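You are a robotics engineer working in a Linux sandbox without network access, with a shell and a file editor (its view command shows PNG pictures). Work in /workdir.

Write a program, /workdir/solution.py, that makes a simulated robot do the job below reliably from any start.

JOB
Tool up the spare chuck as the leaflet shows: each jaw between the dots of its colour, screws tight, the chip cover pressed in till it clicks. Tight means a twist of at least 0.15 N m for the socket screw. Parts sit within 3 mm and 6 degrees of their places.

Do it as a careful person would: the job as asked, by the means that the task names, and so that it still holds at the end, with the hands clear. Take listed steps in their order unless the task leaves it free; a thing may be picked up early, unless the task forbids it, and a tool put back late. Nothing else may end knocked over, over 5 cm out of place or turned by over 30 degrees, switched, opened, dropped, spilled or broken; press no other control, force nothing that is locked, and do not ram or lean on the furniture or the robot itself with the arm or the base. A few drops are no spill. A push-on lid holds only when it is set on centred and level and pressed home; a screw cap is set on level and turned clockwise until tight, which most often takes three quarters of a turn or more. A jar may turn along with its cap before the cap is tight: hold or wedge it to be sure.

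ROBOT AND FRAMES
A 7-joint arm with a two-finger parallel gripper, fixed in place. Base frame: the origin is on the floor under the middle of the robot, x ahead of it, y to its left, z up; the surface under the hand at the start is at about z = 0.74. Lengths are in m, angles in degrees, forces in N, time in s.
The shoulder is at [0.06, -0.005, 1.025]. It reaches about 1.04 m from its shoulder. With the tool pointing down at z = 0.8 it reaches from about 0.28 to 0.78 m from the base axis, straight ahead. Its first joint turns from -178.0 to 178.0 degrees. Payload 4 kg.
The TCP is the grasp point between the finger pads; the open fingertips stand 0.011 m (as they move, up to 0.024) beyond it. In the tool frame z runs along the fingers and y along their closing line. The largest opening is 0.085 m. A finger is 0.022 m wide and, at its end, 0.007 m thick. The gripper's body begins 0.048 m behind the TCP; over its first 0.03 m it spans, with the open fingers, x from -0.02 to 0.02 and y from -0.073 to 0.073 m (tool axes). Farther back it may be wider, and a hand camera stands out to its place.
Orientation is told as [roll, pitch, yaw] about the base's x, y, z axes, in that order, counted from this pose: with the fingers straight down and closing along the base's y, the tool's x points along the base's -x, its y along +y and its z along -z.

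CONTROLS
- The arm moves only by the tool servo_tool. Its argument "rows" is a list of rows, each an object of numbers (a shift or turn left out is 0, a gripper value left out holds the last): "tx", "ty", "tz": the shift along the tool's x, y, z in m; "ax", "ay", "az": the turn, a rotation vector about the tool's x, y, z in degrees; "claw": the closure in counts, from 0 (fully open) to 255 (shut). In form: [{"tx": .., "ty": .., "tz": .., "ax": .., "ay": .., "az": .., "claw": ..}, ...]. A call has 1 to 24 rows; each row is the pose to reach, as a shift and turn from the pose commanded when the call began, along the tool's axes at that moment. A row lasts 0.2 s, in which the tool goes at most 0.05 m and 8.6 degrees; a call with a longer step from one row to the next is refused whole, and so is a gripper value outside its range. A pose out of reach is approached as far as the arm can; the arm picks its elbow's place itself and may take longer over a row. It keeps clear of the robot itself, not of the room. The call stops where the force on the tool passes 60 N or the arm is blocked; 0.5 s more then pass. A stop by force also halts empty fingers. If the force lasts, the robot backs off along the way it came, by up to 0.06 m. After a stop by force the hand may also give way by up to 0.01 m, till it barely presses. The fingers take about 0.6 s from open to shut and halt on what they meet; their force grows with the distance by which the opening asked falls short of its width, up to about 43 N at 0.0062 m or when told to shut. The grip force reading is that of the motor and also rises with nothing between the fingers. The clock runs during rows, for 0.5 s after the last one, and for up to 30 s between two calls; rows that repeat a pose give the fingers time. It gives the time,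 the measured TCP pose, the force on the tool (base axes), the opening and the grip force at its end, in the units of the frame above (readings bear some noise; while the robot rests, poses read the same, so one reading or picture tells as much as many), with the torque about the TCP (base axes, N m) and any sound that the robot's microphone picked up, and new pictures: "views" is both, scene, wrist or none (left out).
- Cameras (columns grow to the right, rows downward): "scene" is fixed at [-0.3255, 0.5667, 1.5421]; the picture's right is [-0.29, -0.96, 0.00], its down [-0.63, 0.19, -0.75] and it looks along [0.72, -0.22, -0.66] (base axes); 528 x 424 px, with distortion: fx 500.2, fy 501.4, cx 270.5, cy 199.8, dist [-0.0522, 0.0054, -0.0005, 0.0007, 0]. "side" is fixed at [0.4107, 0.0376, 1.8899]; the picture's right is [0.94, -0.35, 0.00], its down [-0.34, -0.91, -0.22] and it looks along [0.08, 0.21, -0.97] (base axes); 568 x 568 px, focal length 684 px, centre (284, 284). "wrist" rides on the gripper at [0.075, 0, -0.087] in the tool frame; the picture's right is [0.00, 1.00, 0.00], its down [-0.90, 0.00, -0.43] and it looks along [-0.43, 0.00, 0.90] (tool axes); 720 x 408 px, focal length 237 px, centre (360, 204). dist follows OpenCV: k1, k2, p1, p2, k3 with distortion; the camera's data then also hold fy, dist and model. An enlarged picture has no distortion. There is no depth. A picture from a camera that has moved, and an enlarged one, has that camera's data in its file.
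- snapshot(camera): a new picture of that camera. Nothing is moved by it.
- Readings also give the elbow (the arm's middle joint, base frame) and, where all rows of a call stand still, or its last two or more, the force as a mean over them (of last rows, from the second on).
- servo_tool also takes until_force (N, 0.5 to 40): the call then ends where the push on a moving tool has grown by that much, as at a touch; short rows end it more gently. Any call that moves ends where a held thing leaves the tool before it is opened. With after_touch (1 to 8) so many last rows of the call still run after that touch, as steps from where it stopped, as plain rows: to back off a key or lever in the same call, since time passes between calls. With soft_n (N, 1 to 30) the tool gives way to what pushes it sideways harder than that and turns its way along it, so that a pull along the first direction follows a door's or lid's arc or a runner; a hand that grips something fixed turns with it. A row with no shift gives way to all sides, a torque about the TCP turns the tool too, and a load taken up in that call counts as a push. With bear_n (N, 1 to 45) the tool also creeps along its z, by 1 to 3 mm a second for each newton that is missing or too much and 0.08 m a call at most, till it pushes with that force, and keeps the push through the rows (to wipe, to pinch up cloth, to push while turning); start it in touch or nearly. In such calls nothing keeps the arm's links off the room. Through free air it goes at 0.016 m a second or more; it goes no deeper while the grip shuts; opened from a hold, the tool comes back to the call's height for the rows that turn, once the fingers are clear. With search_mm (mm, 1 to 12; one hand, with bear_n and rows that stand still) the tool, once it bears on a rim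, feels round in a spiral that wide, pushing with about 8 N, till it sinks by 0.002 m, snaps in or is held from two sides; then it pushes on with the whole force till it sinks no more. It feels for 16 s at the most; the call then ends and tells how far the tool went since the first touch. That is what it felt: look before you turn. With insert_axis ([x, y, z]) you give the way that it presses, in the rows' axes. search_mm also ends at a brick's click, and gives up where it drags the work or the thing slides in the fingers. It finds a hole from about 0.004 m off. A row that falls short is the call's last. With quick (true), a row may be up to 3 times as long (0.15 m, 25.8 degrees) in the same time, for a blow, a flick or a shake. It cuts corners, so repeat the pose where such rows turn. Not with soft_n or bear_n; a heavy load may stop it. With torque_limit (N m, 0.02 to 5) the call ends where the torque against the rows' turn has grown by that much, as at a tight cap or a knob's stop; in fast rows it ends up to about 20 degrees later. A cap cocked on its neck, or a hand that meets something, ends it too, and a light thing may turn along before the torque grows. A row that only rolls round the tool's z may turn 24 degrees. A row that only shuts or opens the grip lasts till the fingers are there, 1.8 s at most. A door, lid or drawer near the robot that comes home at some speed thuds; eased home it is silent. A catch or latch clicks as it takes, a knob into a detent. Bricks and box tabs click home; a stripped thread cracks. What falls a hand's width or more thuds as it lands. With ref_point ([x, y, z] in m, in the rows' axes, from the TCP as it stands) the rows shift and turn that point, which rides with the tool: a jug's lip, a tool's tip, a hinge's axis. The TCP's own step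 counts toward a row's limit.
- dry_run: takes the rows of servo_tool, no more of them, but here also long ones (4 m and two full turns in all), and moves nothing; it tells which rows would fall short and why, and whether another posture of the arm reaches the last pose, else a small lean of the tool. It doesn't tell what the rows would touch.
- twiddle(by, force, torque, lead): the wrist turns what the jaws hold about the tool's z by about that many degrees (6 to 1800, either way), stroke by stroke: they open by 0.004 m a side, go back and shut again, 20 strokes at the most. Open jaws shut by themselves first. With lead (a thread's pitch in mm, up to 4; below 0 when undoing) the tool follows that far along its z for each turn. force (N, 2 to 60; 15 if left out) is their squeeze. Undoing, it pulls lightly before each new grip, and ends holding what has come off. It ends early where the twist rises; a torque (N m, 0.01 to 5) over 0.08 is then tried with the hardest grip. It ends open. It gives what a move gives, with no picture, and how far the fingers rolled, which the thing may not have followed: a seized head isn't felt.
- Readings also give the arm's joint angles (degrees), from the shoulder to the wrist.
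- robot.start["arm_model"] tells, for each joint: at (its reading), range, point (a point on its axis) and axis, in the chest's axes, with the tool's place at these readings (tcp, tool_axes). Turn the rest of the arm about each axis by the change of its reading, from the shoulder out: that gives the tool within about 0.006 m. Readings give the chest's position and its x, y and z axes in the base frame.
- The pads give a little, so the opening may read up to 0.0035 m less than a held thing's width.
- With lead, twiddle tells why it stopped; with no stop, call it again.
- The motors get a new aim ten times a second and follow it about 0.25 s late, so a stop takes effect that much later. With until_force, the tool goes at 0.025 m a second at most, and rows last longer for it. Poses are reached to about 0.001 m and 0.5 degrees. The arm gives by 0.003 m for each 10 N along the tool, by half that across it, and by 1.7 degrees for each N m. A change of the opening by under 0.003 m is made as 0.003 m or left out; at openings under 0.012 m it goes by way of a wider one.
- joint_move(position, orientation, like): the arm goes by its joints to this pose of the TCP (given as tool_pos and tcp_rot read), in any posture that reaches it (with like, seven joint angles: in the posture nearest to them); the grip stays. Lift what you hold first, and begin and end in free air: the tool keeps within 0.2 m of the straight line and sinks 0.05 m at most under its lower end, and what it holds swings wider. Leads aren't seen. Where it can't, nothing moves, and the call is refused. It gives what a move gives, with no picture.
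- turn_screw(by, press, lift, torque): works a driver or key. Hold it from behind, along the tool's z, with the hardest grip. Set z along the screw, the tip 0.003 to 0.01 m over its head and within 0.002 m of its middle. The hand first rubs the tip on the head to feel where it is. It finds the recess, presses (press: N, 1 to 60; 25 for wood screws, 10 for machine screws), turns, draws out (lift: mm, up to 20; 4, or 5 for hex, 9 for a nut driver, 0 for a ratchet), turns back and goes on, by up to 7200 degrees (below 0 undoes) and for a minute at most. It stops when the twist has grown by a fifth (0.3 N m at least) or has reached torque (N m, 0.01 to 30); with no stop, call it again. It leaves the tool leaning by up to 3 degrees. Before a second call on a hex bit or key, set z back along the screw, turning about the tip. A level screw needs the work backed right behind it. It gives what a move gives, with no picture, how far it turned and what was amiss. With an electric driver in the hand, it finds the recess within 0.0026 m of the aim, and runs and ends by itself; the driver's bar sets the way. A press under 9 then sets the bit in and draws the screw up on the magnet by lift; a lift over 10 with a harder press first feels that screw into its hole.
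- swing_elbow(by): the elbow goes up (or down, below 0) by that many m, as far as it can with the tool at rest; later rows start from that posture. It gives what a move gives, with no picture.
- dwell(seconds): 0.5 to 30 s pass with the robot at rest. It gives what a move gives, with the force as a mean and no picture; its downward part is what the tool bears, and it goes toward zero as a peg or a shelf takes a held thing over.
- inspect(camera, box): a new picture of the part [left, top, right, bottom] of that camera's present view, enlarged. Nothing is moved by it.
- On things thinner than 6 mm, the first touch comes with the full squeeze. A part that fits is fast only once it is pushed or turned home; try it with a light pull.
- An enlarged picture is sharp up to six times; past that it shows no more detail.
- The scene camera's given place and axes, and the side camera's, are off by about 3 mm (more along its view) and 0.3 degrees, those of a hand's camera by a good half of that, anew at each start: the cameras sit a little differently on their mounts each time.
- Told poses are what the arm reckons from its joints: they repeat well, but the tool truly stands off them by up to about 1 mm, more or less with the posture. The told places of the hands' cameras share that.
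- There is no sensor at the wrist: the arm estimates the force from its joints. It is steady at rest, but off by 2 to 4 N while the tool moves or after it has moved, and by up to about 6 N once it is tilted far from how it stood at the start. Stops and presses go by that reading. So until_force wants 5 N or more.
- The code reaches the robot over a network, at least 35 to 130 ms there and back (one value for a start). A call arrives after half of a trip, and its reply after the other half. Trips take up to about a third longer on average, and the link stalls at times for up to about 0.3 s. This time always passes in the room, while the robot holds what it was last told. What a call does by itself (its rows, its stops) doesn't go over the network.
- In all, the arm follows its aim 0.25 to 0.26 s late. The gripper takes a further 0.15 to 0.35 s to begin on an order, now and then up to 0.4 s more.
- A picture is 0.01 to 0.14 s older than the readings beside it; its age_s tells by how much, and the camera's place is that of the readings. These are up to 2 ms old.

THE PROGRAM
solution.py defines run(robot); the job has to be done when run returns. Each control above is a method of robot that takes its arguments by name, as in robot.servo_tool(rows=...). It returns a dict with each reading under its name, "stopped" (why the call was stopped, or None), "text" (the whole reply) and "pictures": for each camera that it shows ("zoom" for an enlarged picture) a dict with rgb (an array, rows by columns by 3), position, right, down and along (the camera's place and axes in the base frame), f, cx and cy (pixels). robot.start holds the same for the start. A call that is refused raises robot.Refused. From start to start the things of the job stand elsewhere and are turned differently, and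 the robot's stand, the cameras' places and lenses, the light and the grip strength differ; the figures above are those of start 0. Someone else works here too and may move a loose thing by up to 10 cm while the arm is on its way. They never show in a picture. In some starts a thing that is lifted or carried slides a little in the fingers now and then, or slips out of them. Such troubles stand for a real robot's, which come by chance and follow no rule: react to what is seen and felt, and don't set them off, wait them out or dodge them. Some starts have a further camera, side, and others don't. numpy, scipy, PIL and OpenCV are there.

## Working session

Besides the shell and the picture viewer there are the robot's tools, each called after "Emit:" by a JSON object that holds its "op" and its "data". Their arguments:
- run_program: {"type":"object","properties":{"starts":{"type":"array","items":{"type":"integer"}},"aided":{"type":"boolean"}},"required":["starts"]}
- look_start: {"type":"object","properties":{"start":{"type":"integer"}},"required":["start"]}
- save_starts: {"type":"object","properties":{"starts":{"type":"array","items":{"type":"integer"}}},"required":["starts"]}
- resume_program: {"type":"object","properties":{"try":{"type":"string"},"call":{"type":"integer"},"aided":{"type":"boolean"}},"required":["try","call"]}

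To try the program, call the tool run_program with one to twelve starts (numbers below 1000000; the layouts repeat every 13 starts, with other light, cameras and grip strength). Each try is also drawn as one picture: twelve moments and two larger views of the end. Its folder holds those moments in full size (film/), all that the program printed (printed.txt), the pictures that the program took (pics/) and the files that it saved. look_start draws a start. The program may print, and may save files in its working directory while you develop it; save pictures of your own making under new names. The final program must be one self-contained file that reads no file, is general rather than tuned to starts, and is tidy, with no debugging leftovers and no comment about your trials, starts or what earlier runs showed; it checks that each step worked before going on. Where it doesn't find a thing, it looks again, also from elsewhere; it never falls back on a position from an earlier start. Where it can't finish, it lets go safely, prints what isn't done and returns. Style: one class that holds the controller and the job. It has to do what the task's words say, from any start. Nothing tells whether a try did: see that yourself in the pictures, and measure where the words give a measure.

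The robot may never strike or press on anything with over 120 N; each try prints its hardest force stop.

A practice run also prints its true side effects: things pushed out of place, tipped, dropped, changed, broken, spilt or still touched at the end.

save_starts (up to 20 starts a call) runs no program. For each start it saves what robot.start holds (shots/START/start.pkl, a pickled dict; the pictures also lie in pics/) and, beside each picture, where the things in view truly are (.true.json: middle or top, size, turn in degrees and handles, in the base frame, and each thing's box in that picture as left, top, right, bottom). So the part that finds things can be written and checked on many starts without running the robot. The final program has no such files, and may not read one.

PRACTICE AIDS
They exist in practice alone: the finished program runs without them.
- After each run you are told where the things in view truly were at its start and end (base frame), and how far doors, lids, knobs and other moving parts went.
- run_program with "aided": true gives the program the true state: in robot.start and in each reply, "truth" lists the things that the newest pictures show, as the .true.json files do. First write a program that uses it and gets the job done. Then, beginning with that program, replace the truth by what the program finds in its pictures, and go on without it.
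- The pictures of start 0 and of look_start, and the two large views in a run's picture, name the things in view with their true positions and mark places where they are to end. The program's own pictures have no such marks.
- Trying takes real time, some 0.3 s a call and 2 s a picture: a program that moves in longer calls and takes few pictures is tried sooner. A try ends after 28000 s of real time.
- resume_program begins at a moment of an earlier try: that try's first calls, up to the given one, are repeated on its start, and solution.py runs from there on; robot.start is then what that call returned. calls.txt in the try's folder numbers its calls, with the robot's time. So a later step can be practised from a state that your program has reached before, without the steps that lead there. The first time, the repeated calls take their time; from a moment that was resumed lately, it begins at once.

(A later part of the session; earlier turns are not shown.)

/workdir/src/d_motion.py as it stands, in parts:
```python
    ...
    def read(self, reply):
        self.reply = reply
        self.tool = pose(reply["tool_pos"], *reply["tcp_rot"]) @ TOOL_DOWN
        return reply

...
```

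Emit:
{"op": "run_program", "data": {"starts": [0,1,2,3,4,5,6,7,8,10,11,12], "aided": true}}

```text
start 0: the program ran to its end; ended at 724 s after 506 calls; force stops 0; side effects: none; picture: runs/013_start0/film.png
truly, at the start (base frame, m): jaw key middle [0.259, 0.334, 0.748], turned 35.0 degrees; top jaw middle [0.32, 0.439, 0.758], turned 67.0 degrees; stop post middle [0.772, 0.071, 0.765], turned -73.0 degrees; jaw key middle [0.532, 0.49, 0.748], turned 172.0 degrees; top jaw middle [0.337, 0.628, 0.758], turned 34.0 degrees; stop post middle [0.51, 0.042, 0.765], turned 150.0 degrees; jaw key middle [0.319, 0.309, 0.748], turned 139.0 degrees; top jaw middle [0.288, 0.73, 0.758], turned 172.0 degrees; stop post middle [0.622, -0.013, 0.765], turned -53.0 degrees; socket screw middle [0.395, 0.216, 0.745], turned 88.0 degrees; socket screw middle [0.484, 0.232, 0.745], turned -83.0 degrees; socket screw middle [0.626, 0.057, 0.762], turned -45.0 degrees; chip cover middle [0.443, 0.562, 0.755], turned -66.0 degrees; t-handle hex key middle [0.698, 0.268, 0.803], turned -26.0 degrees; chuck parts holder middle [0.611, 0.115, 0.75], turned -45.0 degrees; hex key holder middle [0.698, 0.268, 0.76], turned -26.0 degrees
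truly, at the end (base frame, m): jaw key middle [0.512, 0.322, 0.821], turned -75.0 degrees; top jaw middle [0.54, 0.398, 0.838], turned 45.0 degrees; stop post middle [0.772, 0.071, 0.765], turned -73.0 degrees; jaw key middle [0.463, 0.371, 0.821], turned 165.0 degrees; top jaw middle [0.451, 0.374, 0.838], turned 165.0 degrees; stop post middle [0.51, 0.042, 0.765], turned 150.0 degrees; top jaw middle [0.516, 0.31, 0.838], turned -75.0 degrees; stop post middle [0.622, -0.013, 0.765], turned -53.0 degrees; socket screw middle [0.519, 0.297, 0.836], turned -101.0 degrees; socket screw middle [0.438, 0.378, 0.836], turned -143.0 degrees; socket screw middle [0.549, 0.407, 0.836], turned -75.0 degrees; chip cover middle [0.502, 0.361, 0.817], turned -80.0 degrees
st recent call last):
  File "solution.py", line 1431, in run
    exec(DEV.get("code", "job.work()"), dict(globals(), job=job))
    ~~~~^^^^^^^^^^^^^^^^^^^^^^^^^^^^^^^^^^^^^^^^^^^^^^^^^^^^^^^^^
  File "<string>", line 1, in <module>
  File "solution.py", line 1269, in work
    part = self.attempt(f"{step} ({colour})", self.fit_part, kind, station @ KINDS[kind].seat)
  File "solution.py", line 1407, in outer
    r = inner(self, *a, **k)
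  File "solution.py", line 1392, in attempt
    return super().attempt(name, *a, **k)
           ~~~~~~~~~~~~~~~^^^^^^^^^^^^^^^
  File "solution.py", line 1258, in attempt
    raise RuntimeError(f"{name}: {reason}")
RuntimeError: screw (blue): it was not found

start 1: the program ran to its end; ended at 518 s after 343 calls; force stops 0; side effects: none; picture: runs/013_start1/film.png
truly, at the start (base frame, m): jaw key middle [0.322, -0.184, 0.748], turned 43.0 degrees; top jaw middle [0.525, -0.038, 0.758], turned -11.0 degrees; stop post middle [0.603, -0.196, 0.765], turned -23.0 degrees; jaw key middle [0.534, 0.192, 0.748], turned -49.0 degrees; top jaw middle [0.441, -0.055, 0.758], turned -13.0 degrees; stop post middle [0.336, -0.51, 0.765], turned -102.0 degrees; jaw key middle [0.724, -0.001, 0.748], turned -108.0 degrees; top jaw middle [0.587, 0.063, 0.758], turned 83.0 degrees; stop post middle [0.311, -0.303, 0.765], turned -164.0 degrees; socket screw middle [0.464, -0.384, 0.745], turned 74.0 degrees; socket screw middle [0.414, -0.527, 0.762], turned -94.0 degrees; socket screw middle [0.41, -0.579, 0.762], turned -94.0 degrees; chip cover middle [0.607, -0.116, 0.755], turned -99.0 degrees; t-handle hex key middle [0.598, -0.421, 0.803], turned -82.0 degrees; chuck parts holder middle [0.443, -0.529, 0.75], turned -94.0 degrees; hex key holder middle [0.598, -0.421, 0.76], turned -82.0 degrees
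truly, at the end (base frame, m): jaw key middle [0.55, -0.25, 0.821], turned 0.0 degrees; top jaw middle [0.563, -0.25, 0.838], turned 0.0 degrees; stop post middle [0.45, -0.25, 0.823], turned -37.0 degrees; jaw key middle [0.49, -0.215, 0.821], turned -60.0 degrees; top jaw middle [0.483, -0.204, 0.838], turned 120.0 degrees; stop post middle [0.54, -0.198, 0.823], turned -57.0 degrees; jaw key middle [0.49, -0.285, 0.821], turned -121.0 degrees; top jaw middle [0.483, -0.296, 0.838], turned -121.0 degrees; stop post middle [0.54, -0.302, 0.823], turned -150.0 degrees; socket screw middle [0.477, -0.193, 0.836], turned 65.0 degrees; socket screw middle [0.576, -0.25, 0.836], turned -65.0 degrees; socket screw middle [0.477, -0.307, 0.836], turned -44.0 degrees; chip cover middle [0.51, -0.25, 0.817], turned -113.0 degrees; t-handle hex key middle [0.598, -0.421, 0.803], turned -82.0 degrees; hex key holder middle [0.598, -0.421, 0.76], turned -82.0 degrees; leaflet middle [0.81, -0.343, 0.873], turned -78.0 degrees
screw (blue): the fingers did not get hold of it
screw (blue): the fingers did not get hold of it
screw (blue): the fingers did not get hold of it
END 343 517.8

start 2: the program ran to its end; ended at 8 s after 10 calls; force stops 0; side effects: none; picture: runs/013_start2/film.png
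truly, at the start (base frame, m): jaw key middle [0.405, 0.533, 0.748], turned 53.0 degrees; top jaw middle [0.211, 0.401, 0.758], turned 6.0 degrees; stop post middle [0.468, 0.422, 0.765], turned -68.0 degrees; jaw key middle [0.047, 0.63, 0.748], turned 41.0 degrees; top jaw middle [0.244, 0.568, 0.758], turned 64.0 degrees; stop post middle [0.261, 0.281, 0.765], turned 114.0 degrees; jaw key middle [0.388, 0.599, 0.748], turned -91.0 degrees; top jaw middle [0.171, 0.678, 0.758], turned -56.0 degrees; stop post middle [0.613, 0.18, 0.765], turned 59.0 degrees; socket screw middle [0.365, 0.265, 0.745], turned 126.0 degrees; socket screw middle [0.449, 0.127, 0.762], turned -46.0 degrees; socket screw middle [0.485, 0.09, 0.762], turned -46.0 degrees; chip cover middle [0.302, 0.656, 0.755], turned -39.0 degrees
truly, at the end (base frame, m): jaw key middle [0.405, 0.533, 0.748], turned 53.0 degrees; top jaw middle [0.211, 0.401, 0.758], turned 6.0 degrees; stop post middle [0.468, 0.422, 0.765], turned -68.0 degrees; jaw key middle [0.047, 0.63, 0.748], turned 41.0 degrees; top jaw middle [0.244, 0.568, 0.758], turned 64.0 degrees; stop post middle [0.261, 0.281, 0.765], turned 114.0 degrees; jaw key middle [0.388, 0.599, 0.748], turned -91.0 degrees; top jaw middle [0.171, 0.678, 0.758], turned -56.0 degrees; stop post middle [0.613, 0.18, 0.765], turned 59.0 degrees; socket screw middle [0.365, 0.265, 0.745], turned 126.0 degrees; socket screw middle [0.449, 0.127, 0.762], turned -46.0 degrees; socket screw middle [0.485, 0.09, 0.762], turned -46.0 degrees; chip cover middle [0.302, 0.656, 0.755], turned -39.0 degrees
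lution.py", line 1431, in run
    exec(DEV.get("code", "job.work()"), dict(globals(), job=job))
    ~~~~^^^^^^^^^^^^^^^^^^^^^^^^^^^^^^^^^^^^^^^^^^^^^^^^^^^^^^^^^
  File "<string>", line 1, in <module>
  File "solution.py", line 1261, in work
    self.attempt("finding the chuck", self.survey)
    ~~~~~~~~~~~~^^^^^^^^^^^^^^^^^^^^^^^^^^^^^^^^^^
  File "solution.py", line 1407, in outer
    r = inner(self, *a, **k)
  File "solution.py", line 1392, in attempt
    return super().attempt(name, *a, **k)
           ~~~~~~~~~~~~~~~^^^^^^^^^^^^^^^
  File "solution.py", line 1258, in attempt
    raise RuntimeError(f"{name}: {reason}")
RuntimeError: finding the chuck: it found no way there; nothing moved

start 3: the program ran to its end; ended at 394 s after 271 calls; force stops 0; side effects: none; picture: runs/013_start3/film.png
truly, at the start (base frame, m): jaw key middle [0.506, 0.49, 0.748], turned 124.0 degrees; top jaw middle [0.282, 0.429, 0.758], turned 65.0 degrees; stop post middle [0.687, -0.012, 0.765], turned 11.0 degrees; jaw key middle [0.334, 0.458, 0.748], turned 116.0 degrees; top jaw middle [0.27, 0.502, 0.758], turned 39.0 degrees; stop post middle [0.578, 0.046, 0.765], turned -7.0 degrees; jaw key middle [0.323, 0.307, 0.748], turned -28.0 degrees; top jaw middle [0.199, 0.543, 0.758], turned -102.0 degrees; stop post middle [0.595, -0.033, 0.765], turned 122.0 degrees; socket screw middle [0.449, 0.189, 0.745], turned 82.0 degrees; socket screw middle [0.607, 0.112, 0.762], turned -51.0 degrees; socket screw middle [0.64, 0.071, 0.762], turned -51.0 degrees; chip cover middle [0.436, 0.528, 0.755], turned -46.0 degrees
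truly, at the end (base frame, m): jaw key middle [0.463, 0.371, 0.821], turned 165.0 degrees; top jaw middle [0.539, 0.398, 0.838], turned 45.0 degrees; stop post middle [0.687, -0.012, 0.765], turned 11.0 degrees; jaw key middle [0.513, 0.322, 0.821], turned 105.0 degrees; top jaw middle [0.451, 0.374, 0.838], turned 165.0 degrees; stop post middle [0.578, 0.046, 0.765], turned -7.0 degrees; jaw key middle [0.53, 0.389, 0.821], turned -135.0 degrees; top jaw middle [0.516, 0.309, 0.838], turned -75.0 degrees; stop post middle [0.595, -0.033, 0.765], turned 122.0 degrees; socket screw middle [0.357, 0.506, 0.745], turned 171.0 degrees; socket screw middle [0.549, 0.407, 0.836], turned 9.0 degrees; socket screw middle [0.519, 0.297, 0.836], turned -21.0 degrees; chip cover middle [0.502, 0.361, 0.817], turned -58.0 degrees; leaflet middle [0.613, 0.646, 0.873], turned -62.0 degrees; t-handle hex key middle [0.73, 0.323, 0.803], turned -43.0 degrees; hex key holder middle [0.73, 0.323, 0.76], turned -43.0 degrees
t):
  File "solution.py", line 1431, in run
    exec(DEV.get("code", "job.work()"), dict(globals(), job=job))
    ~~~~^^^^^^^^^^^^^^^^^^^^^^^^^^^^^^^^^^^^^^^^^^^^^^^^^^^^^^^^^
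  File "<string>", line 1, in <module>
  File "solution.py", line 1269, in work
    part = self.attempt(f"{step} ({colour})", self.fit_part, kind, station @ KINDS[kind].seat)
  File "solution.py", line 1407, in outer
    r = inner(self, *a, **k)
  File "solution.py", line 1392, in attempt
    return super().attempt(name, *a, **k)
           ~~~~~~~~~~~~~~~^^^^^^^^^^^^^^^
  File "solution.py", line 1258, in attempt
    raise RuntimeError(f"{name}: {reason}")
RuntimeError: screw (blue): the fingers did not get hold of it

start 4: the program ran to its end; ended at 658 s after 440 calls; force stops 0; side effects: none; picture: runs/013_start4/film.png
truly, at the start (base frame, m): jaw key middle [0.333, 0.072, 0.748], turned -44.0 degrees; top jaw middle [0.456, -0.055, 0.758], turned -34.0 degrees; stop post middle [0.347, -0.147, 0.765], turned 144.0 degrees; jaw key middle [0.396, -0.046, 0.748], turned 6.0 degrees; top jaw middle [0.426, 0.032, 0.758], turned -1.0 degrees; stop post middle [0.351, -0.462, 0.765], turned 127.0 degrees; jaw key middle [0.561, 0.141, 0.748], turned 160.0 degrees; top jaw middle [0.616, 0.143, 0.758], turned 26.0 degrees; stop post middle [0.431, -0.566, 0.765], turned 37.0 degrees; socket screw middle [0.423, -0.35, 0.762], turned -92.0 degrees; socket screw middle [0.421, -0.402, 0.762], turned -92.0 degrees; socket screw middle [0.419, -0.454, 0.762], turned -92.0 degrees; chip cover middle [0.586, 0.029, 0.755], turned -43.0 degrees
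truly, at the end (base frame, m): jaw key middle [0.49, -0.165, 0.821], turned -60.0 degrees; top jaw middle [0.558, -0.202, 0.843], turned 6.0 degrees; stop post middle [0.347, -0.147, 0.765], turned 144.0 degrees; jaw key middle [0.542, -0.204, 0.829], turned 6.0 degrees; top jaw middle [0.426, 0.032, 0.758], turned -1.0 degrees; stop post middle [0.351, -0.462, 0.765], turned 127.0 degrees; jaw key middle [0.49, -0.235, 0.821], turned 60.0 degrees; top jaw middle [0.616, 0.143, 0.758], turned 26.0 degrees; stop post middle [0.431, -0.566, 0.765], turned 37.0 degrees; socket screw middle [0.423, -0.35, 0.762], turned -92.0 degrees; socket screw middle [0.421, -0.402, 0.762], turned -92.0 degrees; socket screw middle [0.419, -0.454, 0.762], turned -92.0 degrees; chip cover middle [0.51, -0.2, 0.817], turned -74.0 degrees
(most recent call last):
  File "solution.py", line 1431, in run
    exec(DEV.get("code", "job.work()"), dict(globals(), job=job))
    ~~~~^^^^^^^^^^^^^^^^^^^^^^^^^^^^^^^^^^^^^^^^^^^^^^^^^^^^^^^^^
  File "<string>", line 1, in <module>
  File "solution.py", line 1269, in work
    part = self.attempt(f"{step} ({colour})", self.fit_part, kind, station @ KINDS[kind].seat)
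  File "solution.py", line 1407, in outer
    r = inner(self, *a, **k)
  File "solution.py", line 1392, in attempt
    return super().attempt(name, *a, **k)
           ~~~~~~~~~~~~~~~^^^^^^^^^^^^^^^
  File "solution.py", line 1258, in attempt
    raise RuntimeError(f"{name}: {reason}")
RuntimeError: jaw (red): it was not found

start 5: the program ran to its end; ended at 378 s after 267 calls; force stops 0; side effects: none; picture: runs/013_start5/film.png
truly, at the start (base frame, m): jaw key middle [0.567, 0.568, 0.748], turned 2.0 degrees; top jaw middle [0.498, 0.47, 0.758], turned 47.0 degrees; stop post middle [0.491, 0.4, 0.765], turned -156.0 degrees; jaw key middle [0.576, 0.442, 0.748], turned 63.0 degrees; top jaw middle [0.358, 0.294, 0.758], turned -102.0 degrees; stop post middle [0.684, 0.334, 0.765], turned -52.0 degrees; jaw key middle [0.329, 0.369, 0.748], turned 137.0 degrees; top jaw middle [0.374, 0.623, 0.758], turned 83.0 degrees; stop post middle [0.7, 0.256, 0.765], turned -131.0 degrees; socket screw middle [0.59, 0.083, 0.745], turned 153.0 degrees; socket screw middle [0.696, 0.023, 0.762], turned -56.0 degrees; socket screw middle [0.725, -0.02, 0.762], turned -56.0 degrees; chip cover middle [0.39, 0.419, 0.755], turned 179.0 degrees; t-handle hex key middle [0.779, 0.197, 0.803], turned -72.0 degrees; hex key holder middle [0.779, 0.197, 0.76], turned -72.0 degrees; chuck parts holder middle [0.721, 0.04, 0.75], turned -56.0 degrees
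truly, at the end (base frame, m): jaw key middle [0.534, 0.3, 0.821], turned -15.0 degrees; top jaw middle [0.61, 0.327, 0.838], turned 45.0 degrees; stop post middle [0.491, 0.4, 0.765], turned -156.0 degrees; jaw key middle [0.583, 0.251, 0.821], turned 105.0 degrees; top jaw middle [0.522, 0.304, 0.838], turned 165.0 degrees; stop post middle [0.684, 0.334, 0.765], turned -52.0 degrees; jaw key middle [0.601, 0.318, 0.821], turned 45.0 degrees; top jaw middle [0.587, 0.239, 0.838], turned -75.0 degrees; stop post middle [0.7, 0.256, 0.765], turned -131.0 degrees; socket screw middle [0.574, 0.092, 0.745], turned -117.0 degrees; socket screw middle [0.59, 0.226, 0.836], turned -26.0 degrees; socket screw middle [0.619, 0.336, 0.836], turned -26.0 degrees; chip cover middle [0.573, 0.29, 0.817], turned 149.0 degrees; chuck parts holder middle [0.721, 0.04, 0.75], turned -56.0 degrees; t-handle hex key middle [0.779, 0.197, 0.803], turned -72.0 degrees; hex key holder middle [0.779, 0.197, 0.76], turned -72.0 degrees
t):
  File "solution.py", line 1431, in run
    exec(DEV.get("code", "job.work()"), dict(globals(), job=job))
    ~~~~^^^^^^^^^^^^^^^^^^^^^^^^^^^^^^^^^^^^^^^^^^^^^^^^^^^^^^^^^
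  File "<string>", line 1, in <module>
  File "solution.py", line 1269, in work
    part = self.attempt(f"{step} ({colour})", self.fit_part, kind, station @ KINDS[kind].seat)
  File "solution.py", line 1407, in outer
    r = inner(self, *a, **k)
  File "solution.py", line 1392, in attempt
    return super().attempt(name, *a, **k)
           ~~~~~~~~~~~~~~~^^^^^^^^^^^^^^^
  File "solution.py", line 1258, in attempt
    raise RuntimeError(f"{name}: {reason}")
RuntimeError: screw (blue): the fingers did not get hold of it

start 6: the program ran to its end; ended at 704 s after 497 calls; force stops 0; side effects: none; picture: runs/013_start6/film.png
truly, at the start (base frame, m): jaw key middle [0.603, 0.22, 0.748], turned 135.0 degrees; top jaw middle [0.463, -0.041, 0.758], turned 30.0 degrees; stop post middle [0.603, -0.33, 0.748], turned 165.0 degrees; jaw key middle [0.326, 0.077, 0.748], turned -90.0 degrees; top jaw middle [0.398, 0.048, 0.758], turned -26.0 degrees; stop post middle [0.352, -0.499, 0.765], turned 70.0 degrees; jaw key middle [0.343, -0.211, 0.748], turned 87.0 degrees; top jaw middle [0.516, 0.142, 0.758], turned -128.0 degrees; stop post middle [0.607, -0.616, 0.765], turned -114.0 degrees; socket screw middle [0.419, -0.303, 0.745], turned 121.0 degrees; socket screw middle [0.425, -0.448, 0.762], turned -88.0 degrees; socket screw middle [0.426, -0.5, 0.762], turned -88.0 degrees; chip cover middle [0.555, -0.064, 0.755], turned -93.0 degrees; leaflet middle [0.785, -0.106, 0.873], turned -78.0 degrees; t-handle hex key middle [0.629, -0.454, 0.803], turned -93.0 degrees; chuck parts holder middle [0.454, -0.447, 0.75], turned -88.0 degrees
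truly, at the end (base frame, m): top jaw middle [0.563, -0.2, 0.838], turned 0.0 degrees; stop post middle [0.603, -0.33, 0.748], turned 165.0 degrees; jaw key middle [0.49, -0.165, 0.821], turned -60.0 degrees; top jaw middle [0.484, -0.154, 0.838], turned 120.0 degrees; stop post middle [0.352, -0.499, 0.765], turned 70.0 degrees; jaw key middle [0.49, -0.235, 0.821], turned 60.0 degrees; top jaw middle [0.484, -0.246, 0.838], turned -120.0 degrees; stop post middle [0.607, -0.616, 0.765], turned -114.0 degrees; socket screw middle [0.406, -0.301, 0.745], turned -147.0 degrees; socket screw middle [0.576, -0.2, 0.836], turned -59.0 degrees; socket screw middle [0.477, -0.257, 0.836], turned -43.0 degrees; chip cover middle [0.51, -0.2, 0.817], turned -109.0 degrees
l last):
  File "solution.py", line 1431, in run
    exec(DEV.get("code", "job.work()"), dict(globals(), job=job))
    ~~~~^^^^^^^^^^^^^^^^^^^^^^^^^^^^^^^^^^^^^^^^^^^^^^^^^^^^^^^^^
  File "<string>", line 1, in <module>
  File "solution.py", line 1269, in work
    part = self.attempt(f"{step} ({colour})", self.fit_part, kind, station @ KINDS[kind].seat)
  File "solution.py", line 1407, in outer
    r = inner(self, *a, **k)
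  File "solution.py", line 1392, in attempt
    return super().attempt(name, *a, **k)
           ~~~~~~~~~~~~~~~^^^^^^^^^^^^^^^
  File "solution.py", line 1258, in attempt
    raise RuntimeError(f"{name}: {reason}")
RuntimeError: screw (blue): it cannot be taken as it lies

start 7: the program ran to its end; ended at 585 s after 406 calls; force stops 0; side effects: none; picture: runs/013_start7/film.png
truly, at the start (base frame, m): jaw key middle [0.32, 0.24, 0.748], turned -131.0 degrees; top jaw middle [0.624, 0.397, 0.758], turned 6.0 degrees; stop post middle [0.594, 0.006, 0.765], turned 166.0 degrees; jaw key middle [0.503, 0.493, 0.748], turned 86.0 degrees; top jaw middle [0.478, 0.342, 0.758], turned -149.0 degrees; stop post middle [0.873, 0.184, 0.765], turned 17.0 degrees; jaw key middle [0.408, 0.408, 0.748], turned -9.0 degrees; top jaw middle [0.39, 0.466, 0.758], turned 66.0 degrees; stop post middle [0.566, 0.067, 0.765], turned -120.0 degrees; socket screw middle [0.511, 0.066, 0.745], turned -121.0 degrees; socket screw middle [0.687, -0.091, 0.762], turned -40.0 degrees; socket screw middle [0.727, -0.124, 0.762], turned -40.0 degrees; chip cover middle [0.56, 0.439, 0.755], turned -22.0 degrees
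truly, at the end (base frame, m): jaw key middle [0.654, 0.18, 0.821], turned -75.0 degrees; top jaw middle [0.681, 0.257, 0.838], turned 45.0 degrees; stop post middle [0.601, 0.177, 0.823], turned 91.0 degrees; jaw key middle [0.672, 0.247, 0.821], turned 45.0 degrees; top jaw middle [0.592, 0.233, 0.838], turned 165.0 degrees; stop post middle [0.628, 0.277, 0.823], turned 48.0 degrees; jaw key middle [0.605, 0.229, 0.821], turned -15.0 degrees; top jaw middle [0.657, 0.168, 0.838], turned -75.0 degrees; stop post middle [0.701, 0.204, 0.823], turned -104.0 degrees; socket screw middle [0.58, 0.236, 0.836], turned 148.0 degrees; socket screw middle [0.661, 0.155, 0.836], turned 5.0 degrees; socket screw middle [0.69, 0.266, 0.836], turned 12.0 degrees; chip cover middle [0.644, 0.219, 0.817], turned -50.0 degrees; t-handle hex key middle [0.891, 0.058, 0.803], turned -53.0 degrees; leaflet middle [0.932, 0.334, 0.873], turned -44.0 degrees; chuck parts holder middle [0.706, -0.068, 0.75], turned -40.0 degrees
solution.py:1040: UserWarning: Gimbal lock detected. Setting third angle to zero since it is not possible to uniquely determine all angles.
  return self.grip(plan)
solution.py:1170: UserWarning: Gimbal lock detected. Setting third angle to zero since it is not possible to uniquely determine all angles.
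  place = self.fetch(kind, seat)
solution.py:1173: UserWarning: Gimbal lock detected. Setting third angle to zero since it is not possible to uniquely determine all angles.
  self.set_down(place)
jaw (blue): it slipped out of the fingers
stop post (red): it slipped out of the fingers
stop post (blue): it slipped out of the fingers
END 406 584.6

start 8: the program ran to its end; ended at 486 s after 317 calls; force stops 0; side effects: none; picture: runs/013_start8/film.png
truly, at the start (base frame, m): jaw key middle [0.663, -0.09, 0.748], turned 62.0 degrees; top jaw middle [0.587, -0.005, 0.758], turned 27.0 degrees; stop post middle [0.483, -0.439, 0.765], turned -172.0 degrees; jaw key middle [0.731, -0.107, 0.748], turned 82.0 degrees; top jaw middle [0.667, 0.001, 0.758], turned -6.0 degrees; stop post middle [0.496, -0.533, 0.765], turned 114.0 degrees; jaw key middle [0.798, -0.145, 0.748], turned 124.0 degrees; top jaw middle [0.724, 0.085, 0.758], turned -157.0 degrees; stop post middle [0.526, -0.177, 0.765], turned 173.0 degrees; socket screw middle [0.513, -0.352, 0.745], turned 176.0 degrees; socket screw middle [0.572, -0.453, 0.762], turned -91.0 degrees; socket screw middle [0.572, -0.505, 0.762], turned -91.0 degrees; chip cover middle [0.624, 0.078, 0.755], turned -61.0 degrees
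truly, at the end (base frame, m): jaw key middle [0.642, -0.151, 0.828], turned 113.0 degrees; top jaw middle [0.587, -0.005, 0.758], turned 27.0 degrees; stop post middle [0.483, -0.439, 0.765], turned -172.0 degrees; jaw key middle [0.7, -0.2, 0.821], turned 0.0 degrees; top jaw middle [0.667, 0.001, 0.758], turned -6.0 degrees; stop post middle [0.496, -0.533, 0.765], turned 114.0 degrees; jaw key middle [0.64, -0.235, 0.821], turned 60.0 degrees; top jaw middle [0.724, 0.085, 0.758], turned -157.0 degrees; stop post middle [0.526, -0.177, 0.765], turned 173.0 degrees; socket screw middle [0.513, -0.352, 0.745], turned 176.0 degrees; socket screw middle [0.572, -0.453, 0.762], turned -91.0 degrees; socket screw middle [0.572, -0.505, 0.762], turned -91.0 degrees; chip cover middle [0.66, -0.2, 0.817], turned -99.0 degrees
 recent call last):
  File "solution.py", line 1431, in run
    exec(DEV.get("code", "job.work()"), dict(globals(), job=job))
    ~~~~^^^^^^^^^^^^^^^^^^^^^^^^^^^^^^^^^^^^^^^^^^^^^^^^^^^^^^^^^
  File "<string>", line 1, in <module>
  File "solution.py", line 1269, in work
    part = self.attempt(f"{step} ({colour})", self.fit_part, kind, station @ KINDS[kind].seat)
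  File "solution.py", line 1407, in outer
    r = inner(self, *a, **k)
  File "solution.py", line 1392, in attempt
    return super().attempt(name, *a, **k)
           ~~~~~~~~~~~~~~~^^^^^^^^^^^^^^^
  File "solution.py", line 1258, in attempt
    raise RuntimeError(f"{name}: {reason}")
RuntimeError: jaw key (blue): it was not found

start 10: the program ran to its end; ended at 484 s after 317 calls; force stops 0; side effects: none; picture: runs/013_start10/film.png
truly, at the start (base frame, m): jaw key middle [0.558, 0.025, 0.748], turned 45.0 degrees; top jaw middle [0.516, 0.245, 0.758], turned 48.0 degrees; stop post middle [0.716, -0.104, 0.765], turned 92.0 degrees; jaw key middle [0.319, 0.289, 0.748], turned 149.0 degrees; top jaw middle [0.405, 0.314, 0.758], turned -147.0 degrees; stop post middle [0.664, 0.104, 0.765], turned -94.0 degrees; jaw key middle [0.526, 0.352, 0.748], turned -163.0 degrees; top jaw middle [0.423, 0.571, 0.758], turned -35.0 degrees; stop post middle [0.601, 0.009, 0.765], turned -133.0 degrees; socket screw middle [0.526, 0.122, 0.745], turned -178.0 degrees; socket screw middle [0.743, -0.035, 0.762], turned -45.0 degrees; socket screw middle [0.779, -0.072, 0.762], turned -45.0 degrees; chip cover middle [0.511, 0.408, 0.755], turned -52.0 degrees
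truly, at the end (base frame, m): jaw key middle [0.654, 0.18, 0.821], turned 105.0 degrees; top jaw middle [0.681, 0.257, 0.838], turned 45.0 degrees; stop post middle [0.716, -0.104, 0.765], turned 92.0 degrees; jaw key middle [0.605, 0.23, 0.821], turned -15.0 degrees; top jaw middle [0.592, 0.233, 0.838], turned 165.0 degrees; stop post middle [0.664, 0.104, 0.765], turned -94.0 degrees; jaw key middle [0.672, 0.247, 0.821], turned -135.0 degrees; top jaw middle [0.657, 0.168, 0.838], turned -75.0 degrees; stop post middle [0.601, 0.009, 0.765], turned -133.0 degrees; socket screw middle [0.416, 0.205, 0.745], turned 175.0 degrees; socket screw middle [0.69, 0.266, 0.836], turned -15.0 degrees; socket screw middle [0.661, 0.155, 0.836], turned 0.0 degrees; chip cover middle [0.644, 0.219, 0.817], turned -65.0 degrees; t-handle hex key middle [0.835, 0.181, 0.803], turned -16.0 degrees; hex key holder middle [0.835, 0.181, 0.76], turned -16.0 degrees; leaflet middle [0.809, 0.495, 0.873], turned -43.0 degrees
t):
  File "solution.py", line 1431, in run
    exec(DEV.get("code", "job.work()"), dict(globals(), job=job))
    ~~~~^^^^^^^^^^^^^^^^^^^^^^^^^^^^^^^^^^^^^^^^^^^^^^^^^^^^^^^^^
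  File "<string>", line 1, in <module>
  File "solution.py", line 1269, in work
    part = self.attempt(f"{step} ({colour})", self.fit_part, kind, station @ KINDS[kind].seat)
  File "solution.py", line 1407, in outer
    r = inner(self, *a, **k)
  File "solution.py", line 1392, in attempt
    return super().attempt(name, *a, **k)
           ~~~~~~~~~~~~~~~^^^^^^^^^^^^^^^
  File "solution.py", line 1258, in attempt
    raise RuntimeError(f"{name}: {reason}")
RuntimeError: screw (blue): the fingers did not get hold of it

start 11: the program ran to its end; ended at 546 s after 345 calls; force stops 0; side effects: none; picture: runs/013_start11/film.png
truly, at the start (base frame, m): jaw key middle [0.424, 0.304, 0.748], turned 61.0 degrees; top jaw middle [0.419, 0.423, 0.758], turned 62.0 degrees; stop post middle [0.543, 0.476, 0.765], turned 150.0 degrees; jaw key middle [0.594, 0.453, 0.748], turned -68.0 degrees; top jaw middle [0.369, 0.496, 0.758], turned -146.0 degrees; stop post middle [0.557, 0.459, 0.748], turned 170.0 degrees; jaw key middle [0.33, 0.291, 0.748], turned 51.0 degrees; top jaw middle [0.26, 0.49, 0.758], turned 70.0 degrees; stop post middle [0.404, 0.235, 0.765], turned -172.0 degrees; socket screw middle [0.46, 0.14, 0.745], turned 127.0 degrees; socket screw middle [0.621, 0.082, 0.762], turned -46.0 degrees; socket screw middle [0.657, 0.045, 0.762], turned -46.0 degrees; chip cover middle [0.519, 0.562, 0.755], turned -53.0 degrees
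truly, at the end (base frame, m): jaw key middle [0.499, 0.335, 0.821], turned -15.0 degrees; top jaw middle [0.575, 0.362, 0.838], turned 45.0 degrees; stop post middle [0.543, 0.476, 0.765], turned 150.0 degrees; jaw key middle [0.548, 0.287, 0.821], turned -75.0 degrees; top jaw middle [0.486, 0.339, 0.838], turned 165.0 degrees; stop post middle [0.557, 0.459, 0.748], turned 170.0 degrees; jaw key middle [0.566, 0.353, 0.821], turned 45.0 degrees; top jaw middle [0.551, 0.274, 0.838], turned -74.0 degrees; stop post middle [0.404, 0.235, 0.765], turned -172.0 degrees; socket screw middle [0.466, 0.183, 0.745], turned -9.0 degrees; socket screw middle [0.584, 0.372, 0.836], turned -1.0 degrees; socket screw middle [0.555, 0.261, 0.836], turned -29.0 degrees; chip cover middle [0.537, 0.325, 0.817], turned -65.0 degrees; chuck parts holder middle [0.643, 0.103, 0.75], turned -46.0 degrees; t-handle hex key middle [0.736, 0.252, 0.803], turned -66.0 degrees; hex key holder middle [0.736, 0.252, 0.76], turned -66.0 degrees
solution.py:1040: UserWarning: Gimbal lock detected. Setting third angle to zero since it is not possible to uniquely determine all angles.
  return self.grip(plan)
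solution.py:1170: UserWarning: Gimbal lock detected. Setting third angle to zero since it is not possible to uniquely determine all angles.
  place = self.fetch(kind, seat)
solution.py:1173: UserWarning: Gimbal lock detected. Setting third angle to zero since it is not possible to uniquely determine all angles.
  self.set_down(place)
t):
  File "solution.py", line 1431, in run
    exec(DEV.get("code", "job.work()"), dict(globals(), job=job))
    ~~~~^^^^^^^^^^^^^^^^^^^^^^^^^^^^^^^^^^^^^^^^^^^^^^^^^^^^^^^^^
  File "<string>", line 1, in <module>
  File "solution.py", line 1269, in work
    part = self.attempt(f"{step} ({colour})", self.fit_part, kind, station @ KINDS[kind].seat)
  File "solution.py", line 1407, in outer
    r = inner(self, *a, **k)
  File "solution.py", line 1392, in attempt
    return super().attempt(name, *a, **k)
           ~~~~~~~~~~~~~~~^^^^^^^^^^^^^^^
  File "solution.py", line 1258, in attempt
    raise RuntimeError(f"{name}: {reason}")
RuntimeError: screw (blue): the fingers did not get hold of it

start 12: the program ran to its end; ended at 617 s after 424 calls; force stops 0; side effects: none; picture: runs/013_start12/film.png
truly, at the start (base frame, m): jaw key middle [0.287, 0.375, 0.748], turned -135.0 degrees; top jaw middle [0.396, 0.212, 0.758], turned 74.0 degrees; stop post middle [0.501, -0.022, 0.765], turned 61.0 degrees; jaw key middle [0.509, 0.035, 0.748], turned -75.0 degrees; top jaw middle [0.56, 0.351, 0.758], turned 77.0 degrees; stop post middle [0.729, 0.038, 0.765], turned 61.0 degrees; jaw key middle [0.26, 0.229, 0.748], turned -89.0 degrees; top jaw middle [0.351, 0.296, 0.758], turned -95.0 degrees; stop post middle [0.863, -0.164, 0.765], turned 42.0 degrees; socket screw middle [0.75, 0.083, 0.745], turned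 43.0 degrees; socket screw middle [0.697, -0.099, 0.762], turned -46.0 degrees; socket screw middle [0.733, -0.136, 0.762], turned -46.0 degrees; chip cover middle [0.526, 0.274, 0.755], turned -48.0 degrees; chuck parts holder middle [0.719, -0.078, 0.75], turned -46.0 degrees; t-handle hex key middle [0.864, 0.04, 0.803], turned -34.0 degrees
truly, at the end (base frame, m): jaw key middle [0.619, 0.145, 0.821], turned 105.0 degrees; top jaw middle [0.646, 0.221, 0.838], turned 45.0 degrees; stop post middle [0.501, -0.022, 0.765], turned 61.0 degrees; jaw key middle [0.637, 0.212, 0.821], turned -135.0 degrees; top jaw middle [0.554, 0.195, 0.843], turned 165.0 degrees; stop post middle [0.729, 0.038, 0.765], turned 61.0 degrees; jaw key middle [0.569, 0.195, 0.824], turned 165.0 degrees; top jaw middle [0.622, 0.133, 0.838], turned -75.0 degrees; stop post middle [0.863, -0.164, 0.765], turned 42.0 degrees; socket screw middle [0.75, 0.083, 0.745], turned 43.0 degrees; socket screw middle [0.697, -0.099, 0.762], turned -46.0 degrees; socket screw middle [0.733, -0.136, 0.762], turned -46.0 degrees; chip cover middle [0.608, 0.184, 0.817], turned -49.0 degrees
most recent call last):
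  File "solution.py", line 1431, in run
    exec(DEV.get("code", "job.work()"), dict(globals(), job=job))
    ~~~~^^^^^^^^^^^^^^^^^^^^^^^^^^^^^^^^^^^^^^^^^^^^^^^^^^^^^^^^^
  File "<string>", line 1, in <module>
  File "solution.py", line 1269, in work
    part = self.attempt(f"{step} ({colour})", self.fit_part, kind, station @ KINDS[kind].seat)
  File "solution.py", line 1407, in outer
    r = inner(self, *a, **k)
  File "solution.py", line 1392, in attempt
    return super().attempt(name, *a, **k)
           ~~~~~~~~~~~~~~~^^^^^^^^^^^^^^^
  File "solution.py", line 1258, in attempt
    raise RuntimeError(f"{name}: {reason}")
RuntimeError: jaw (blue): it was not found
```

```bash
cd /workdir; cat > fails.py <<'EOF'
import sys,glob,re
for d in sorted(glob.glob(f'/workdir/runs/{sys.argv[1]}*'),key=lambda d:int(d.split('start')[1].split('_')[0])):
    try: L=open(d+'/out.txt').read().split('\n')
    except FileNotFoundError: continue
    out=[]; last=None
    for l in L:
        if l[:4].strip().isdigit(): last=l[:4].strip()
        elif l and not l.startswith((' ','Trace')):
            if out and out[-1][1]==l[:90]: out[-1][0]+=','+last
            else: out.append([last,l[:90]])
    T=open(d+'/trace.txt').read()
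    print(d.split('/')[-1],'searches',[l.split()[0] for l in T.split('\n') if 'search_mm' in l])
    for n,l in out: print('    ',n,l)
EOF
python3 fails.py 013; cat > seg.sh <<'EOF'
#!/bin/bash
# seg.sh run from to [o|t]
d=$(ls -d /workdir/runs/$1)
if [ "$4" != t ]; then awk -v a=$2 -v b=$3 '$1+0>=a && $1+0<=b' $d/out.txt | grep -v -e '> review' -e '> sits' -e '> fetch' -e '< fetch' -e '> choose' -e '> fit_part' -e '< fit_part' -e '< attempt' -e '> let_go' -e '< grip' | sed -e 's/  */ /g' | cut -c1-${W:-200}; fi
if [ "$4" != o ]; then awk -v a=$2 -v b=$3 '$1+0>=a && $1+0<=b' $d/trace.txt | grep -v inspect | sed -e "s/servo_tool //; s/'//g; s/  */ /g; s/mean force: [^]]*]//; s/the force on the tool changed by as much as was asked.*/FORCE/" | cut -c1-${W:-200}; fi
EOF
chmod +x seg.sh
```

```text
013_start0 searches ['102', '242']
     131 jaw (yellow): it slipped out of the fingers
     254,304 screw (blue): it slipped out of the fingers
     371,438,505 screw (blue): it was not found
     506 RuntimeError: screw (blue): it was not found
013_start1 searches []
     207,216,225 screw (blue): the fingers did not get hold of it
     341 END 343 517.8
013_start2 searches []
     1,3,5,7,9 finding the chuck: it found no way there; nothing moved
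     10 RuntimeError: finding the chuck: it found no way there; nothing moved
013_start3 searches []
     36 chip cover: the fingers did not get hold of it
     219,228,253,262,270 screw (blue): the fingers did not get hold of it
     271 RuntimeError: screw (blue): the fingers did not get hold of it
013_start4 searches ['123', '132', '141']
     142 jaw (red): it does not go in
     218,292,365,439 jaw (red): it was not found
     440 RuntimeError: jaw (red): it was not found
013_start5 searches ['85']
     208 screw (blue): the fingers did not get hold of it
     217 screw (blue): it slipped out of the fingers
     247,256,266 screw (blue): the fingers did not get hold of it
     267 RuntimeError: screw (blue): the fingers did not get hold of it
013_start6 searches []
     206 screw (blue): the fingers did not get hold of it
     282,357,425,496 screw (blue): it cannot be taken as it lies
     497 RuntimeError: screw (blue): it cannot be taken as it lies
013_start7 searches ['43', '103']
     153 jaw (blue): it slipped out of the fingers
     312 stop post (red): it slipped out of the fingers
     362 stop post (blue): it slipped out of the fingers
     405 END 406 584.6
013_start8 searches []
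     94 jaw key (blue): the fingers did not get hold of it
     104 jaw key (blue): it slipped out of the fingers
     175,242,316 jaw key (blue): it was not found
     317 RuntimeError: jaw key (blue): it was not found
013_start10 searches ['44']
     59 jaw key (red): it slipped out of the fingers
     84 jaw key (yellow): it slipped out of the fingers
     257,269,279,307,316 screw (blue): the fingers did not get hold of it
     317 RuntimeError: screw (blue): the fingers did not get hold of it
013_start11 searches ['203']
     35 chip cover: it slipped out of the fingers
     123 jaw key (blue): the fingers did not get hold of it
     136 jaw key (blue): it slipped out of the fingers
     304,314,323,335,344 screw (blue): the fingers did not get hold of it
     345 RuntimeError: screw (blue): the fingers did not get hold of it
013_start12 searches ['157', '166', '175']
     176 jaw (blue): it does not go in
     242 jaw (blue): it was not found
     290 jaw (blue): the arm did not arrive: None
     357,423 jaw (blue): it was not found
     424 RuntimeError: jaw (blue): it was not found
```

```bash
cd /workdir; for x in "0 126 134" "7 148 156" "7 307 315" "7 357 365" "10 54 62" "10 79 87" "11 31 38"; do set -- $x; echo "== $1"; W=170 ./seg.sh 013_start$1 $2 $3 | grep -v '> grip\|> recover\|FAIL f\|FAIL i'; done
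```

```text
== 0
 127 183.3 < review [yellow jaw@[0.2879 0.7309 0.7576]/l0/s1.51] cpu 0.4
 131 191.6 ! FAIL grip RuntimeError('it slipped out of the fingers')
126 {rows: 13} t 183.3 [0.2968 0.7037 0.8624] [ -0.1 13.9 -99. ] F [-0.7, 0.0, 0.7] Tz 0.0 op 0.036 
128 {rows: 2} t 186.0 [0.2997 0.7106 0.8426] [ -0.1 13.9 -99. ] F [0.1, 0.1, 0.0] Tz 0.09 op 0.036 
129 {rows: 13, until_force: 12} t 189.2 [0.3025 0.7245 0.7849] [ 0.3 14.1 -99. ] F [0.1, 1.7, -0.1] Tz 0.21 op 0.036 
130 {rows: 1} t 190.3 [0.3024 0.7246 0.7851] [ 0.3 14.1 -99. ] F [-0.3, 1.6, 0.9] Tz 0.21 op 0.0241 
131 {rows: 4} t 191.6 [0.3027 0.7245 0.82 ] [ 0.3 14.1 -99. ] F [0.9, 0.3, -0.8] Tz 0.12 op 0.0 STOP stopped in row 4: the held thing left the tool; the commanded pose is
132 {rows: 2} t 192.6 [0.3021 0.7248 0.8624] [ 0.3 14.2 -99. ] F [-0.4, -0.3, -0.2] Tz 0.17 op 0.0 
133 {rows: 21} t 197.4 [0.7062 0.0705 0.9886] [ 3.8 2.6 -108.9] F [1.1, 0.3, -0.7] Tz -0.06 op 0.0847 
134 {rows: 12} t 200.3 [ 0.5899 -0.2439 1.0491] [ 0. 0.1 -114.2] F [1.8, 0.3, 0.1] Tz 0.06 op 0.0847 
== 7
 149 224.1 < review [blue jaw@[0.4776 0.3425 0.7581]/l0/s1.55] cpu 0.4
 153 231.9 ! FAIL grip RuntimeError('it slipped out of the fingers')
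148 {rows: 16} t 224.1 [0.486 0.3479 0.8534] [ 0.2 0.1 -149. ] F [0.5, -0.2, -1.7] Tz 0.19 op 0.0416 
150 {rows: 2} t 225.5 [0.4849 0.3471 0.8347] [ -0.1 -0.2 -148.2] F [0.0, -0.2, 1.0] Tz 0.05 op 0.0416 
151 {rows: 14, until_force: 12} t 228.8 [0.485 0.3481 0.774 ] [ 0.2 0.2 -148.7] F [0.0, 0.8, 2.0] Tz 0.06 op 0.0416 
152 {rows: 1} t 230.7 [0.4851 0.3482 0.7742] [ 0.2 0.2 -148.7] F [0.3, 1.1, 2.1] Tz 0.07 op 0.0301 
153 {rows: 4} t 231.9 [0.4856 0.3471 0.8093] [ 0.2 0.2 -148.7] F [-0.2, 0.7, 0.7] Tz -0.07 op 0.0 STOP stopped in row 4: the held thing left the tool; the commanded pose 
154 {rows: 2} t 233.0 [0.4855 0.3471 0.8495] [ 0.2 0.2 -148.7] F [0.5, 0.3, -0.6] Tz 0.12 op 0.0 
155 {rows: 21} t 237.9 [ 0.4884 -0.3978 1.0494] [ -0.1 0.1 -133. ] F [0.9, -1.1, 0.6] Tz 0.08 op 0.0848 
156 {rows: 2} t 238.8 [ 0.489 -0.3973 1.0502] [ 0.1 0. -133. ] F [0.3, 0.4, 0.7] Tz 0.04 op 0.0848 
== 7
 308 452.6 < review [stop post@[0.5935 0.007 0.7656]/l0/s1.57] cpu 0.2
 312 459.6 ! FAIL grip RuntimeError('it slipped out of the fingers')
 313 460.7 < choose plan(stop post@[0.8732 0.186 0.7656]/l0/s1.53 cost 30 tilt 22 open 0.028 tool <[0.868 0.186 0.7911] [180. -22. 0.1]>) cpu 0.1
 315 463.4 < review [stop post@[0.8729 0.1843 0.7656]/l0/s1.64] cpu 0.2
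307 {rows: 8} t 452.6 [0.5946 0.0062 0.8718] [ 0. -0.1 135.1] F [0.9, -0.3, 2.1] Tz 0.09 op 0.0275 
309 {rows: 2} t 453.9 [0.5939 0.007 0.8521] [ 0. -0.1 134.6] F [0.7, 0.1, 0.1] Tz 0.07 op 0.0275 
310 {rows: 14, until_force: 12} t 457.2 [0.5932 0.0072 0.7917] [ 0. -0.1 134.6] F [0.3, -1.0, 1.2] Tz 0.12 op 0.0275 
311 {rows: 1} t 458.3 [0.5935 0.0072 0.7928] [ 0. 0. 134.6] F [1.5, 0.0, 1.3] Tz 0.08 op 0.0157 
312 {rows: 4} t 459.6 [0.5929 0.0071 0.8273] [ 0. 0. 134.6] F [-0.2, -0.3, 0.3] Tz 0.11 op 0.0 STOP stopped in row 4: the held thing left the tool; the commanded pose is 
313 {rows: 2} t 460.7 [0.5928 0.0072 0.8676] [ 0. 0. 134.6] F [-0.5, -0.9, 1.1] Tz -0.03 op 0.0 
314 {rows: 10} t 463.4 [0.8383 0.1857 0.8652] [ 0. 21.8 -179.8] F [-0.7, -0.2, 1.5] Tz 0.03 op 0.0281 
== 7
 360 523.5 > set_down <[0.4124 0.1923 0.7482] [-60. 90. 0.]>
 362 526.8 ! FAIL set_down RuntimeError('it slipped out of the fingers')
357 {rows: 2} t 517.7 [0.6318 0.0264 0.8283] [ -0.1 -0.1 -150.6] F [0.7, 0.4, 0.3] Tz 0.1 op 0.0281 
358 {rows: 14, until_force: 12} t 521.0 [0.6316 0.0268 0.7677] [ -0.4 0.2 -151.1] F [0.4, -0.9, 1.4] Tz 0.15 op 0.0281 
359 {rows: 1} t 522.2 [0.6317 0.0267 0.7679] [ -0.4 0.2 -151.1] F [0.3, -0.7, 1.7] Tz 0.15 op 0.016 
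360 {rows: 4} t 523.5 [0.6319 0.0272 0.803 ] [ 0. 0.1 -151.1] F [0.5, 0.7, -0.3] Tz 0.06 op 0.016 
361 swing_elbow {by: 0.3} t 524.6 [0.6318 0.0266 0.803 ] [ 0. 0.1 -151.1] F [-0.4, 0.6, -1.3] Tz 0.05 op 0.016 out of reach, approached as far as the arm can: row 1
362 {rows: 12} t 526.8 [0.4471 0.2184 0.828 ] [ 0.3 0.4 -121.8] F [2.1, 1.0, 0.6] Tz -0.07 op 0.0 STOP stopped in row 9: the held thing left the tool; the commanded pose 
363 {rows: 2} t 527.7 [0.4471 0.2182 0.8683] [ 0.3 0.5 -121.8] F [0.6, 0.2, -0.1] Tz -0.04 op 0.0 
364 swing_elbow {by: 0.3} t 528.6 [0.447 0.2181 0.8678] [ 0.3 0.4 -121.8] F [0.4, 0.0, -0.1] Tz -0.04 op 0.0 out of reach, approached as far as the arm can: row 1
365 {rows: 21} t 533.3 [ 0.4882 -0.3976 1.0504] [ -0.2 0.1 -133. ] F [-0.2, -0.2, 0.0] Tz -0.06 op 0.0851 
== 10
 54 95.8 < review [jaw key@[0.3194 0.2892 0.7486]/l0/s1.45] cpu 0.2
 58 103.2 > insert <[0.6717 0.2475 0.8136] [ 0. 0. 45.]>
 60 107.4 < choose plan(jaw key@[0.5262 0.352 0.7486]/l0/s1.65 cost 12 tilt 0 open 0.032 tool <[0.5262 0.352 0.7729] [180. 0. 17.4]>) cpu 0.1
 62 110.0 < review [jaw key@[0.5218 0.3509 0.7486]/l0/s1.50, jaw key@[0.5207 0.4246 0.7486]/l0/s1.44] cpu 0.3
55 {rows: 2} t 97.2 [0.319 0.2896 0.8322] [ -0.2 0.4 -31. ] F [-1.2, 0.4, 0.3] Tz 0.08 op 0.0324 
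56 {rows: 13, until_force: 12} t 100.4 [0.3202 0.289 0.7728] [ 0.1 -0.1 -31. ] F [1.5, 1.8, 1.5] Tz 0.06 op 0.0324 
57 {rows: 1} t 101.8 [0.3202 0.289 0.773 ] [ 0. -0.1 -31. ] F [2.1, 2.2, 1.2] Tz 0.08 op 0.0199 
58 {rows: 4} t 103.2 [0.3195 0.2892 0.8081] [ 0.1 -0.1 -31. ] F [1.0, 1.9, -0.4] Tz 0.03 op 0.0199 
59 {rows: 18} t 106.5 [0.6067 0.2868 0.8885] [ -0.1 -0.2 -112.8] F [0.3, 0.8, 0.4] Tz 0.12 op 0.0 STOP stopped in row 14: the held thing left the tool; the commanded pose
60 {rows: 2} t 107.4 [0.6068 0.2866 0.9289] [ -0.1 -0.2 -112.8] F [3.1, 0.6, -0.2] Tz 0.02 op 0.0 
61 {rows: 9} t 110.0 [0.5265 0.3517 0.8532] [ -0.1 -0.2 -162.5] F [0.4, 0.6, 0.3] Tz 0.09 op 0.0319 
== 10
 79 131.9 < review [jaw key@[0.5209 0.4244 0.7486]/l0/s1.45] cpu 0.1
 83 139.3 > insert <[0.6538 0.1806 0.8136] [ 0. 0. -75.]>
 85 142.1 < choose plan(jaw key@[0.5584 0.0239 0.7486]/l0/s1.49 cost 17 tilt 0 open 0.024 tool <[0.5584 0.0239 0.7731] [180. 0. -44.2]>) cpu 0.1
80 {rows: 2} t 133.3 [0.5206 0.4246 0.8332] [ -0.1 0.2 -140.3] F [1.0, 2.7, 2.2] Tz 0.08 op 0.0316 
81 {rows: 14, until_force: 12} t 136.7 [0.5218 0.4246 0.7727] [ 0. 0.2 -140.8] F [1.2, 1.8, 1.9] Tz 0.01 op 0.0316 
82 {rows: 1} t 137.9 [0.5219 0.4247 0.773 ] [ 0. 0.2 -140.8] F [1.1, 2.1, 2.3] Tz 0.01 op 0.0199 
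83 {rows: 4} t 139.3 [0.5217 0.4242 0.8075] [ 0. 0.2 -140.8] F [2.2, 2.3, -1.4] Tz -0.01 op 0.0199 
84 {rows: 19} t 141.2 [0.5601 0.3767 0.8889] [ 0. 0. -165.5] F [2.6, 3.0, 0.1] Tz 0.06 op 0.0 STOP stopped in row 6: the held thing left the tool; the commanded pose is n
85 {rows: 2} t 142.1 [0.5601 0.3769 0.9298] [ 0. 0.1 -165.4] F [1.6, 1.2, 0.3] Tz -0.06 op 0.0 
86 swing_elbow {by: 0.3} t 143.1 [0.56 0.377 0.9289] [ 0.1 0. -165.4] F [1.8, 1.4, -0.1] Tz -0.05 op 0.0 out of reach, approached as far as the arm can: row 1
87 {rows: 12} t 146.1 [0.5578 0.0238 0.8527] [ 0. -0.3 135.5] F [1.2, 2.1, -1.0] Tz 0.08 op 0.024 
== 11
 31 48.9 < review [chip cover@[0.5189 0.5616 0.7561]/l0/s1.62] cpu 0.3
 35 56.6 ! FAIL grip RuntimeError('it slipped out of the fingers')
32 {rows: 2} t 50.5 [0.5099 0.5635 0.8408] [ 0. -6.9 -15. ] F [0.4, -0.1, -1.3] Tz 0.02 op 0.0283 
33 {rows: 14, until_force: 12} t 53.9 [0.5174 0.5622 0.7809] [ 0. -6.9 -15. ] F [0.2, 0.5, 1.2] Tz -0.05 op 0.0283 
34 {rows: 1} t 55.1 [0.5174 0.5622 0.7811] [ 0. -6.9 -14.5] F [-0.1, 0.5, 0.7] Tz 0.02 op 0.0161 
35 {rows: 4} t 56.6 [0.5168 0.562 0.8158] [ 0. -6.9 -14.5] F [0.3, -0.2, -1.0] Tz -0.11 op 0.0 STOP stopped in row 4: the held thing left the tool; the commanded pose is 
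36 {rows: 2} t 57.6 [0.5171 0.5618 0.8571] [ 0.1 -6.9 -14.5] F [-1.5, 0.3, -1.5] Tz 0.06 op 0.0 
37 {rows: 21} t 62.4 [ 0.648 -0.1733 1.0194] [ 0.5 -1. -102.6] F [0.8, 0.1, -0.4] Tz -0.1 op 0.0847 
38 {rows: 6} t 64.2 [ 0.5704 -0.2846 1.0513] [ 0.1 -0.2 -119.5] F [1.4, 0.2, -1.8] Tz -0.12 op 0.0847 
```

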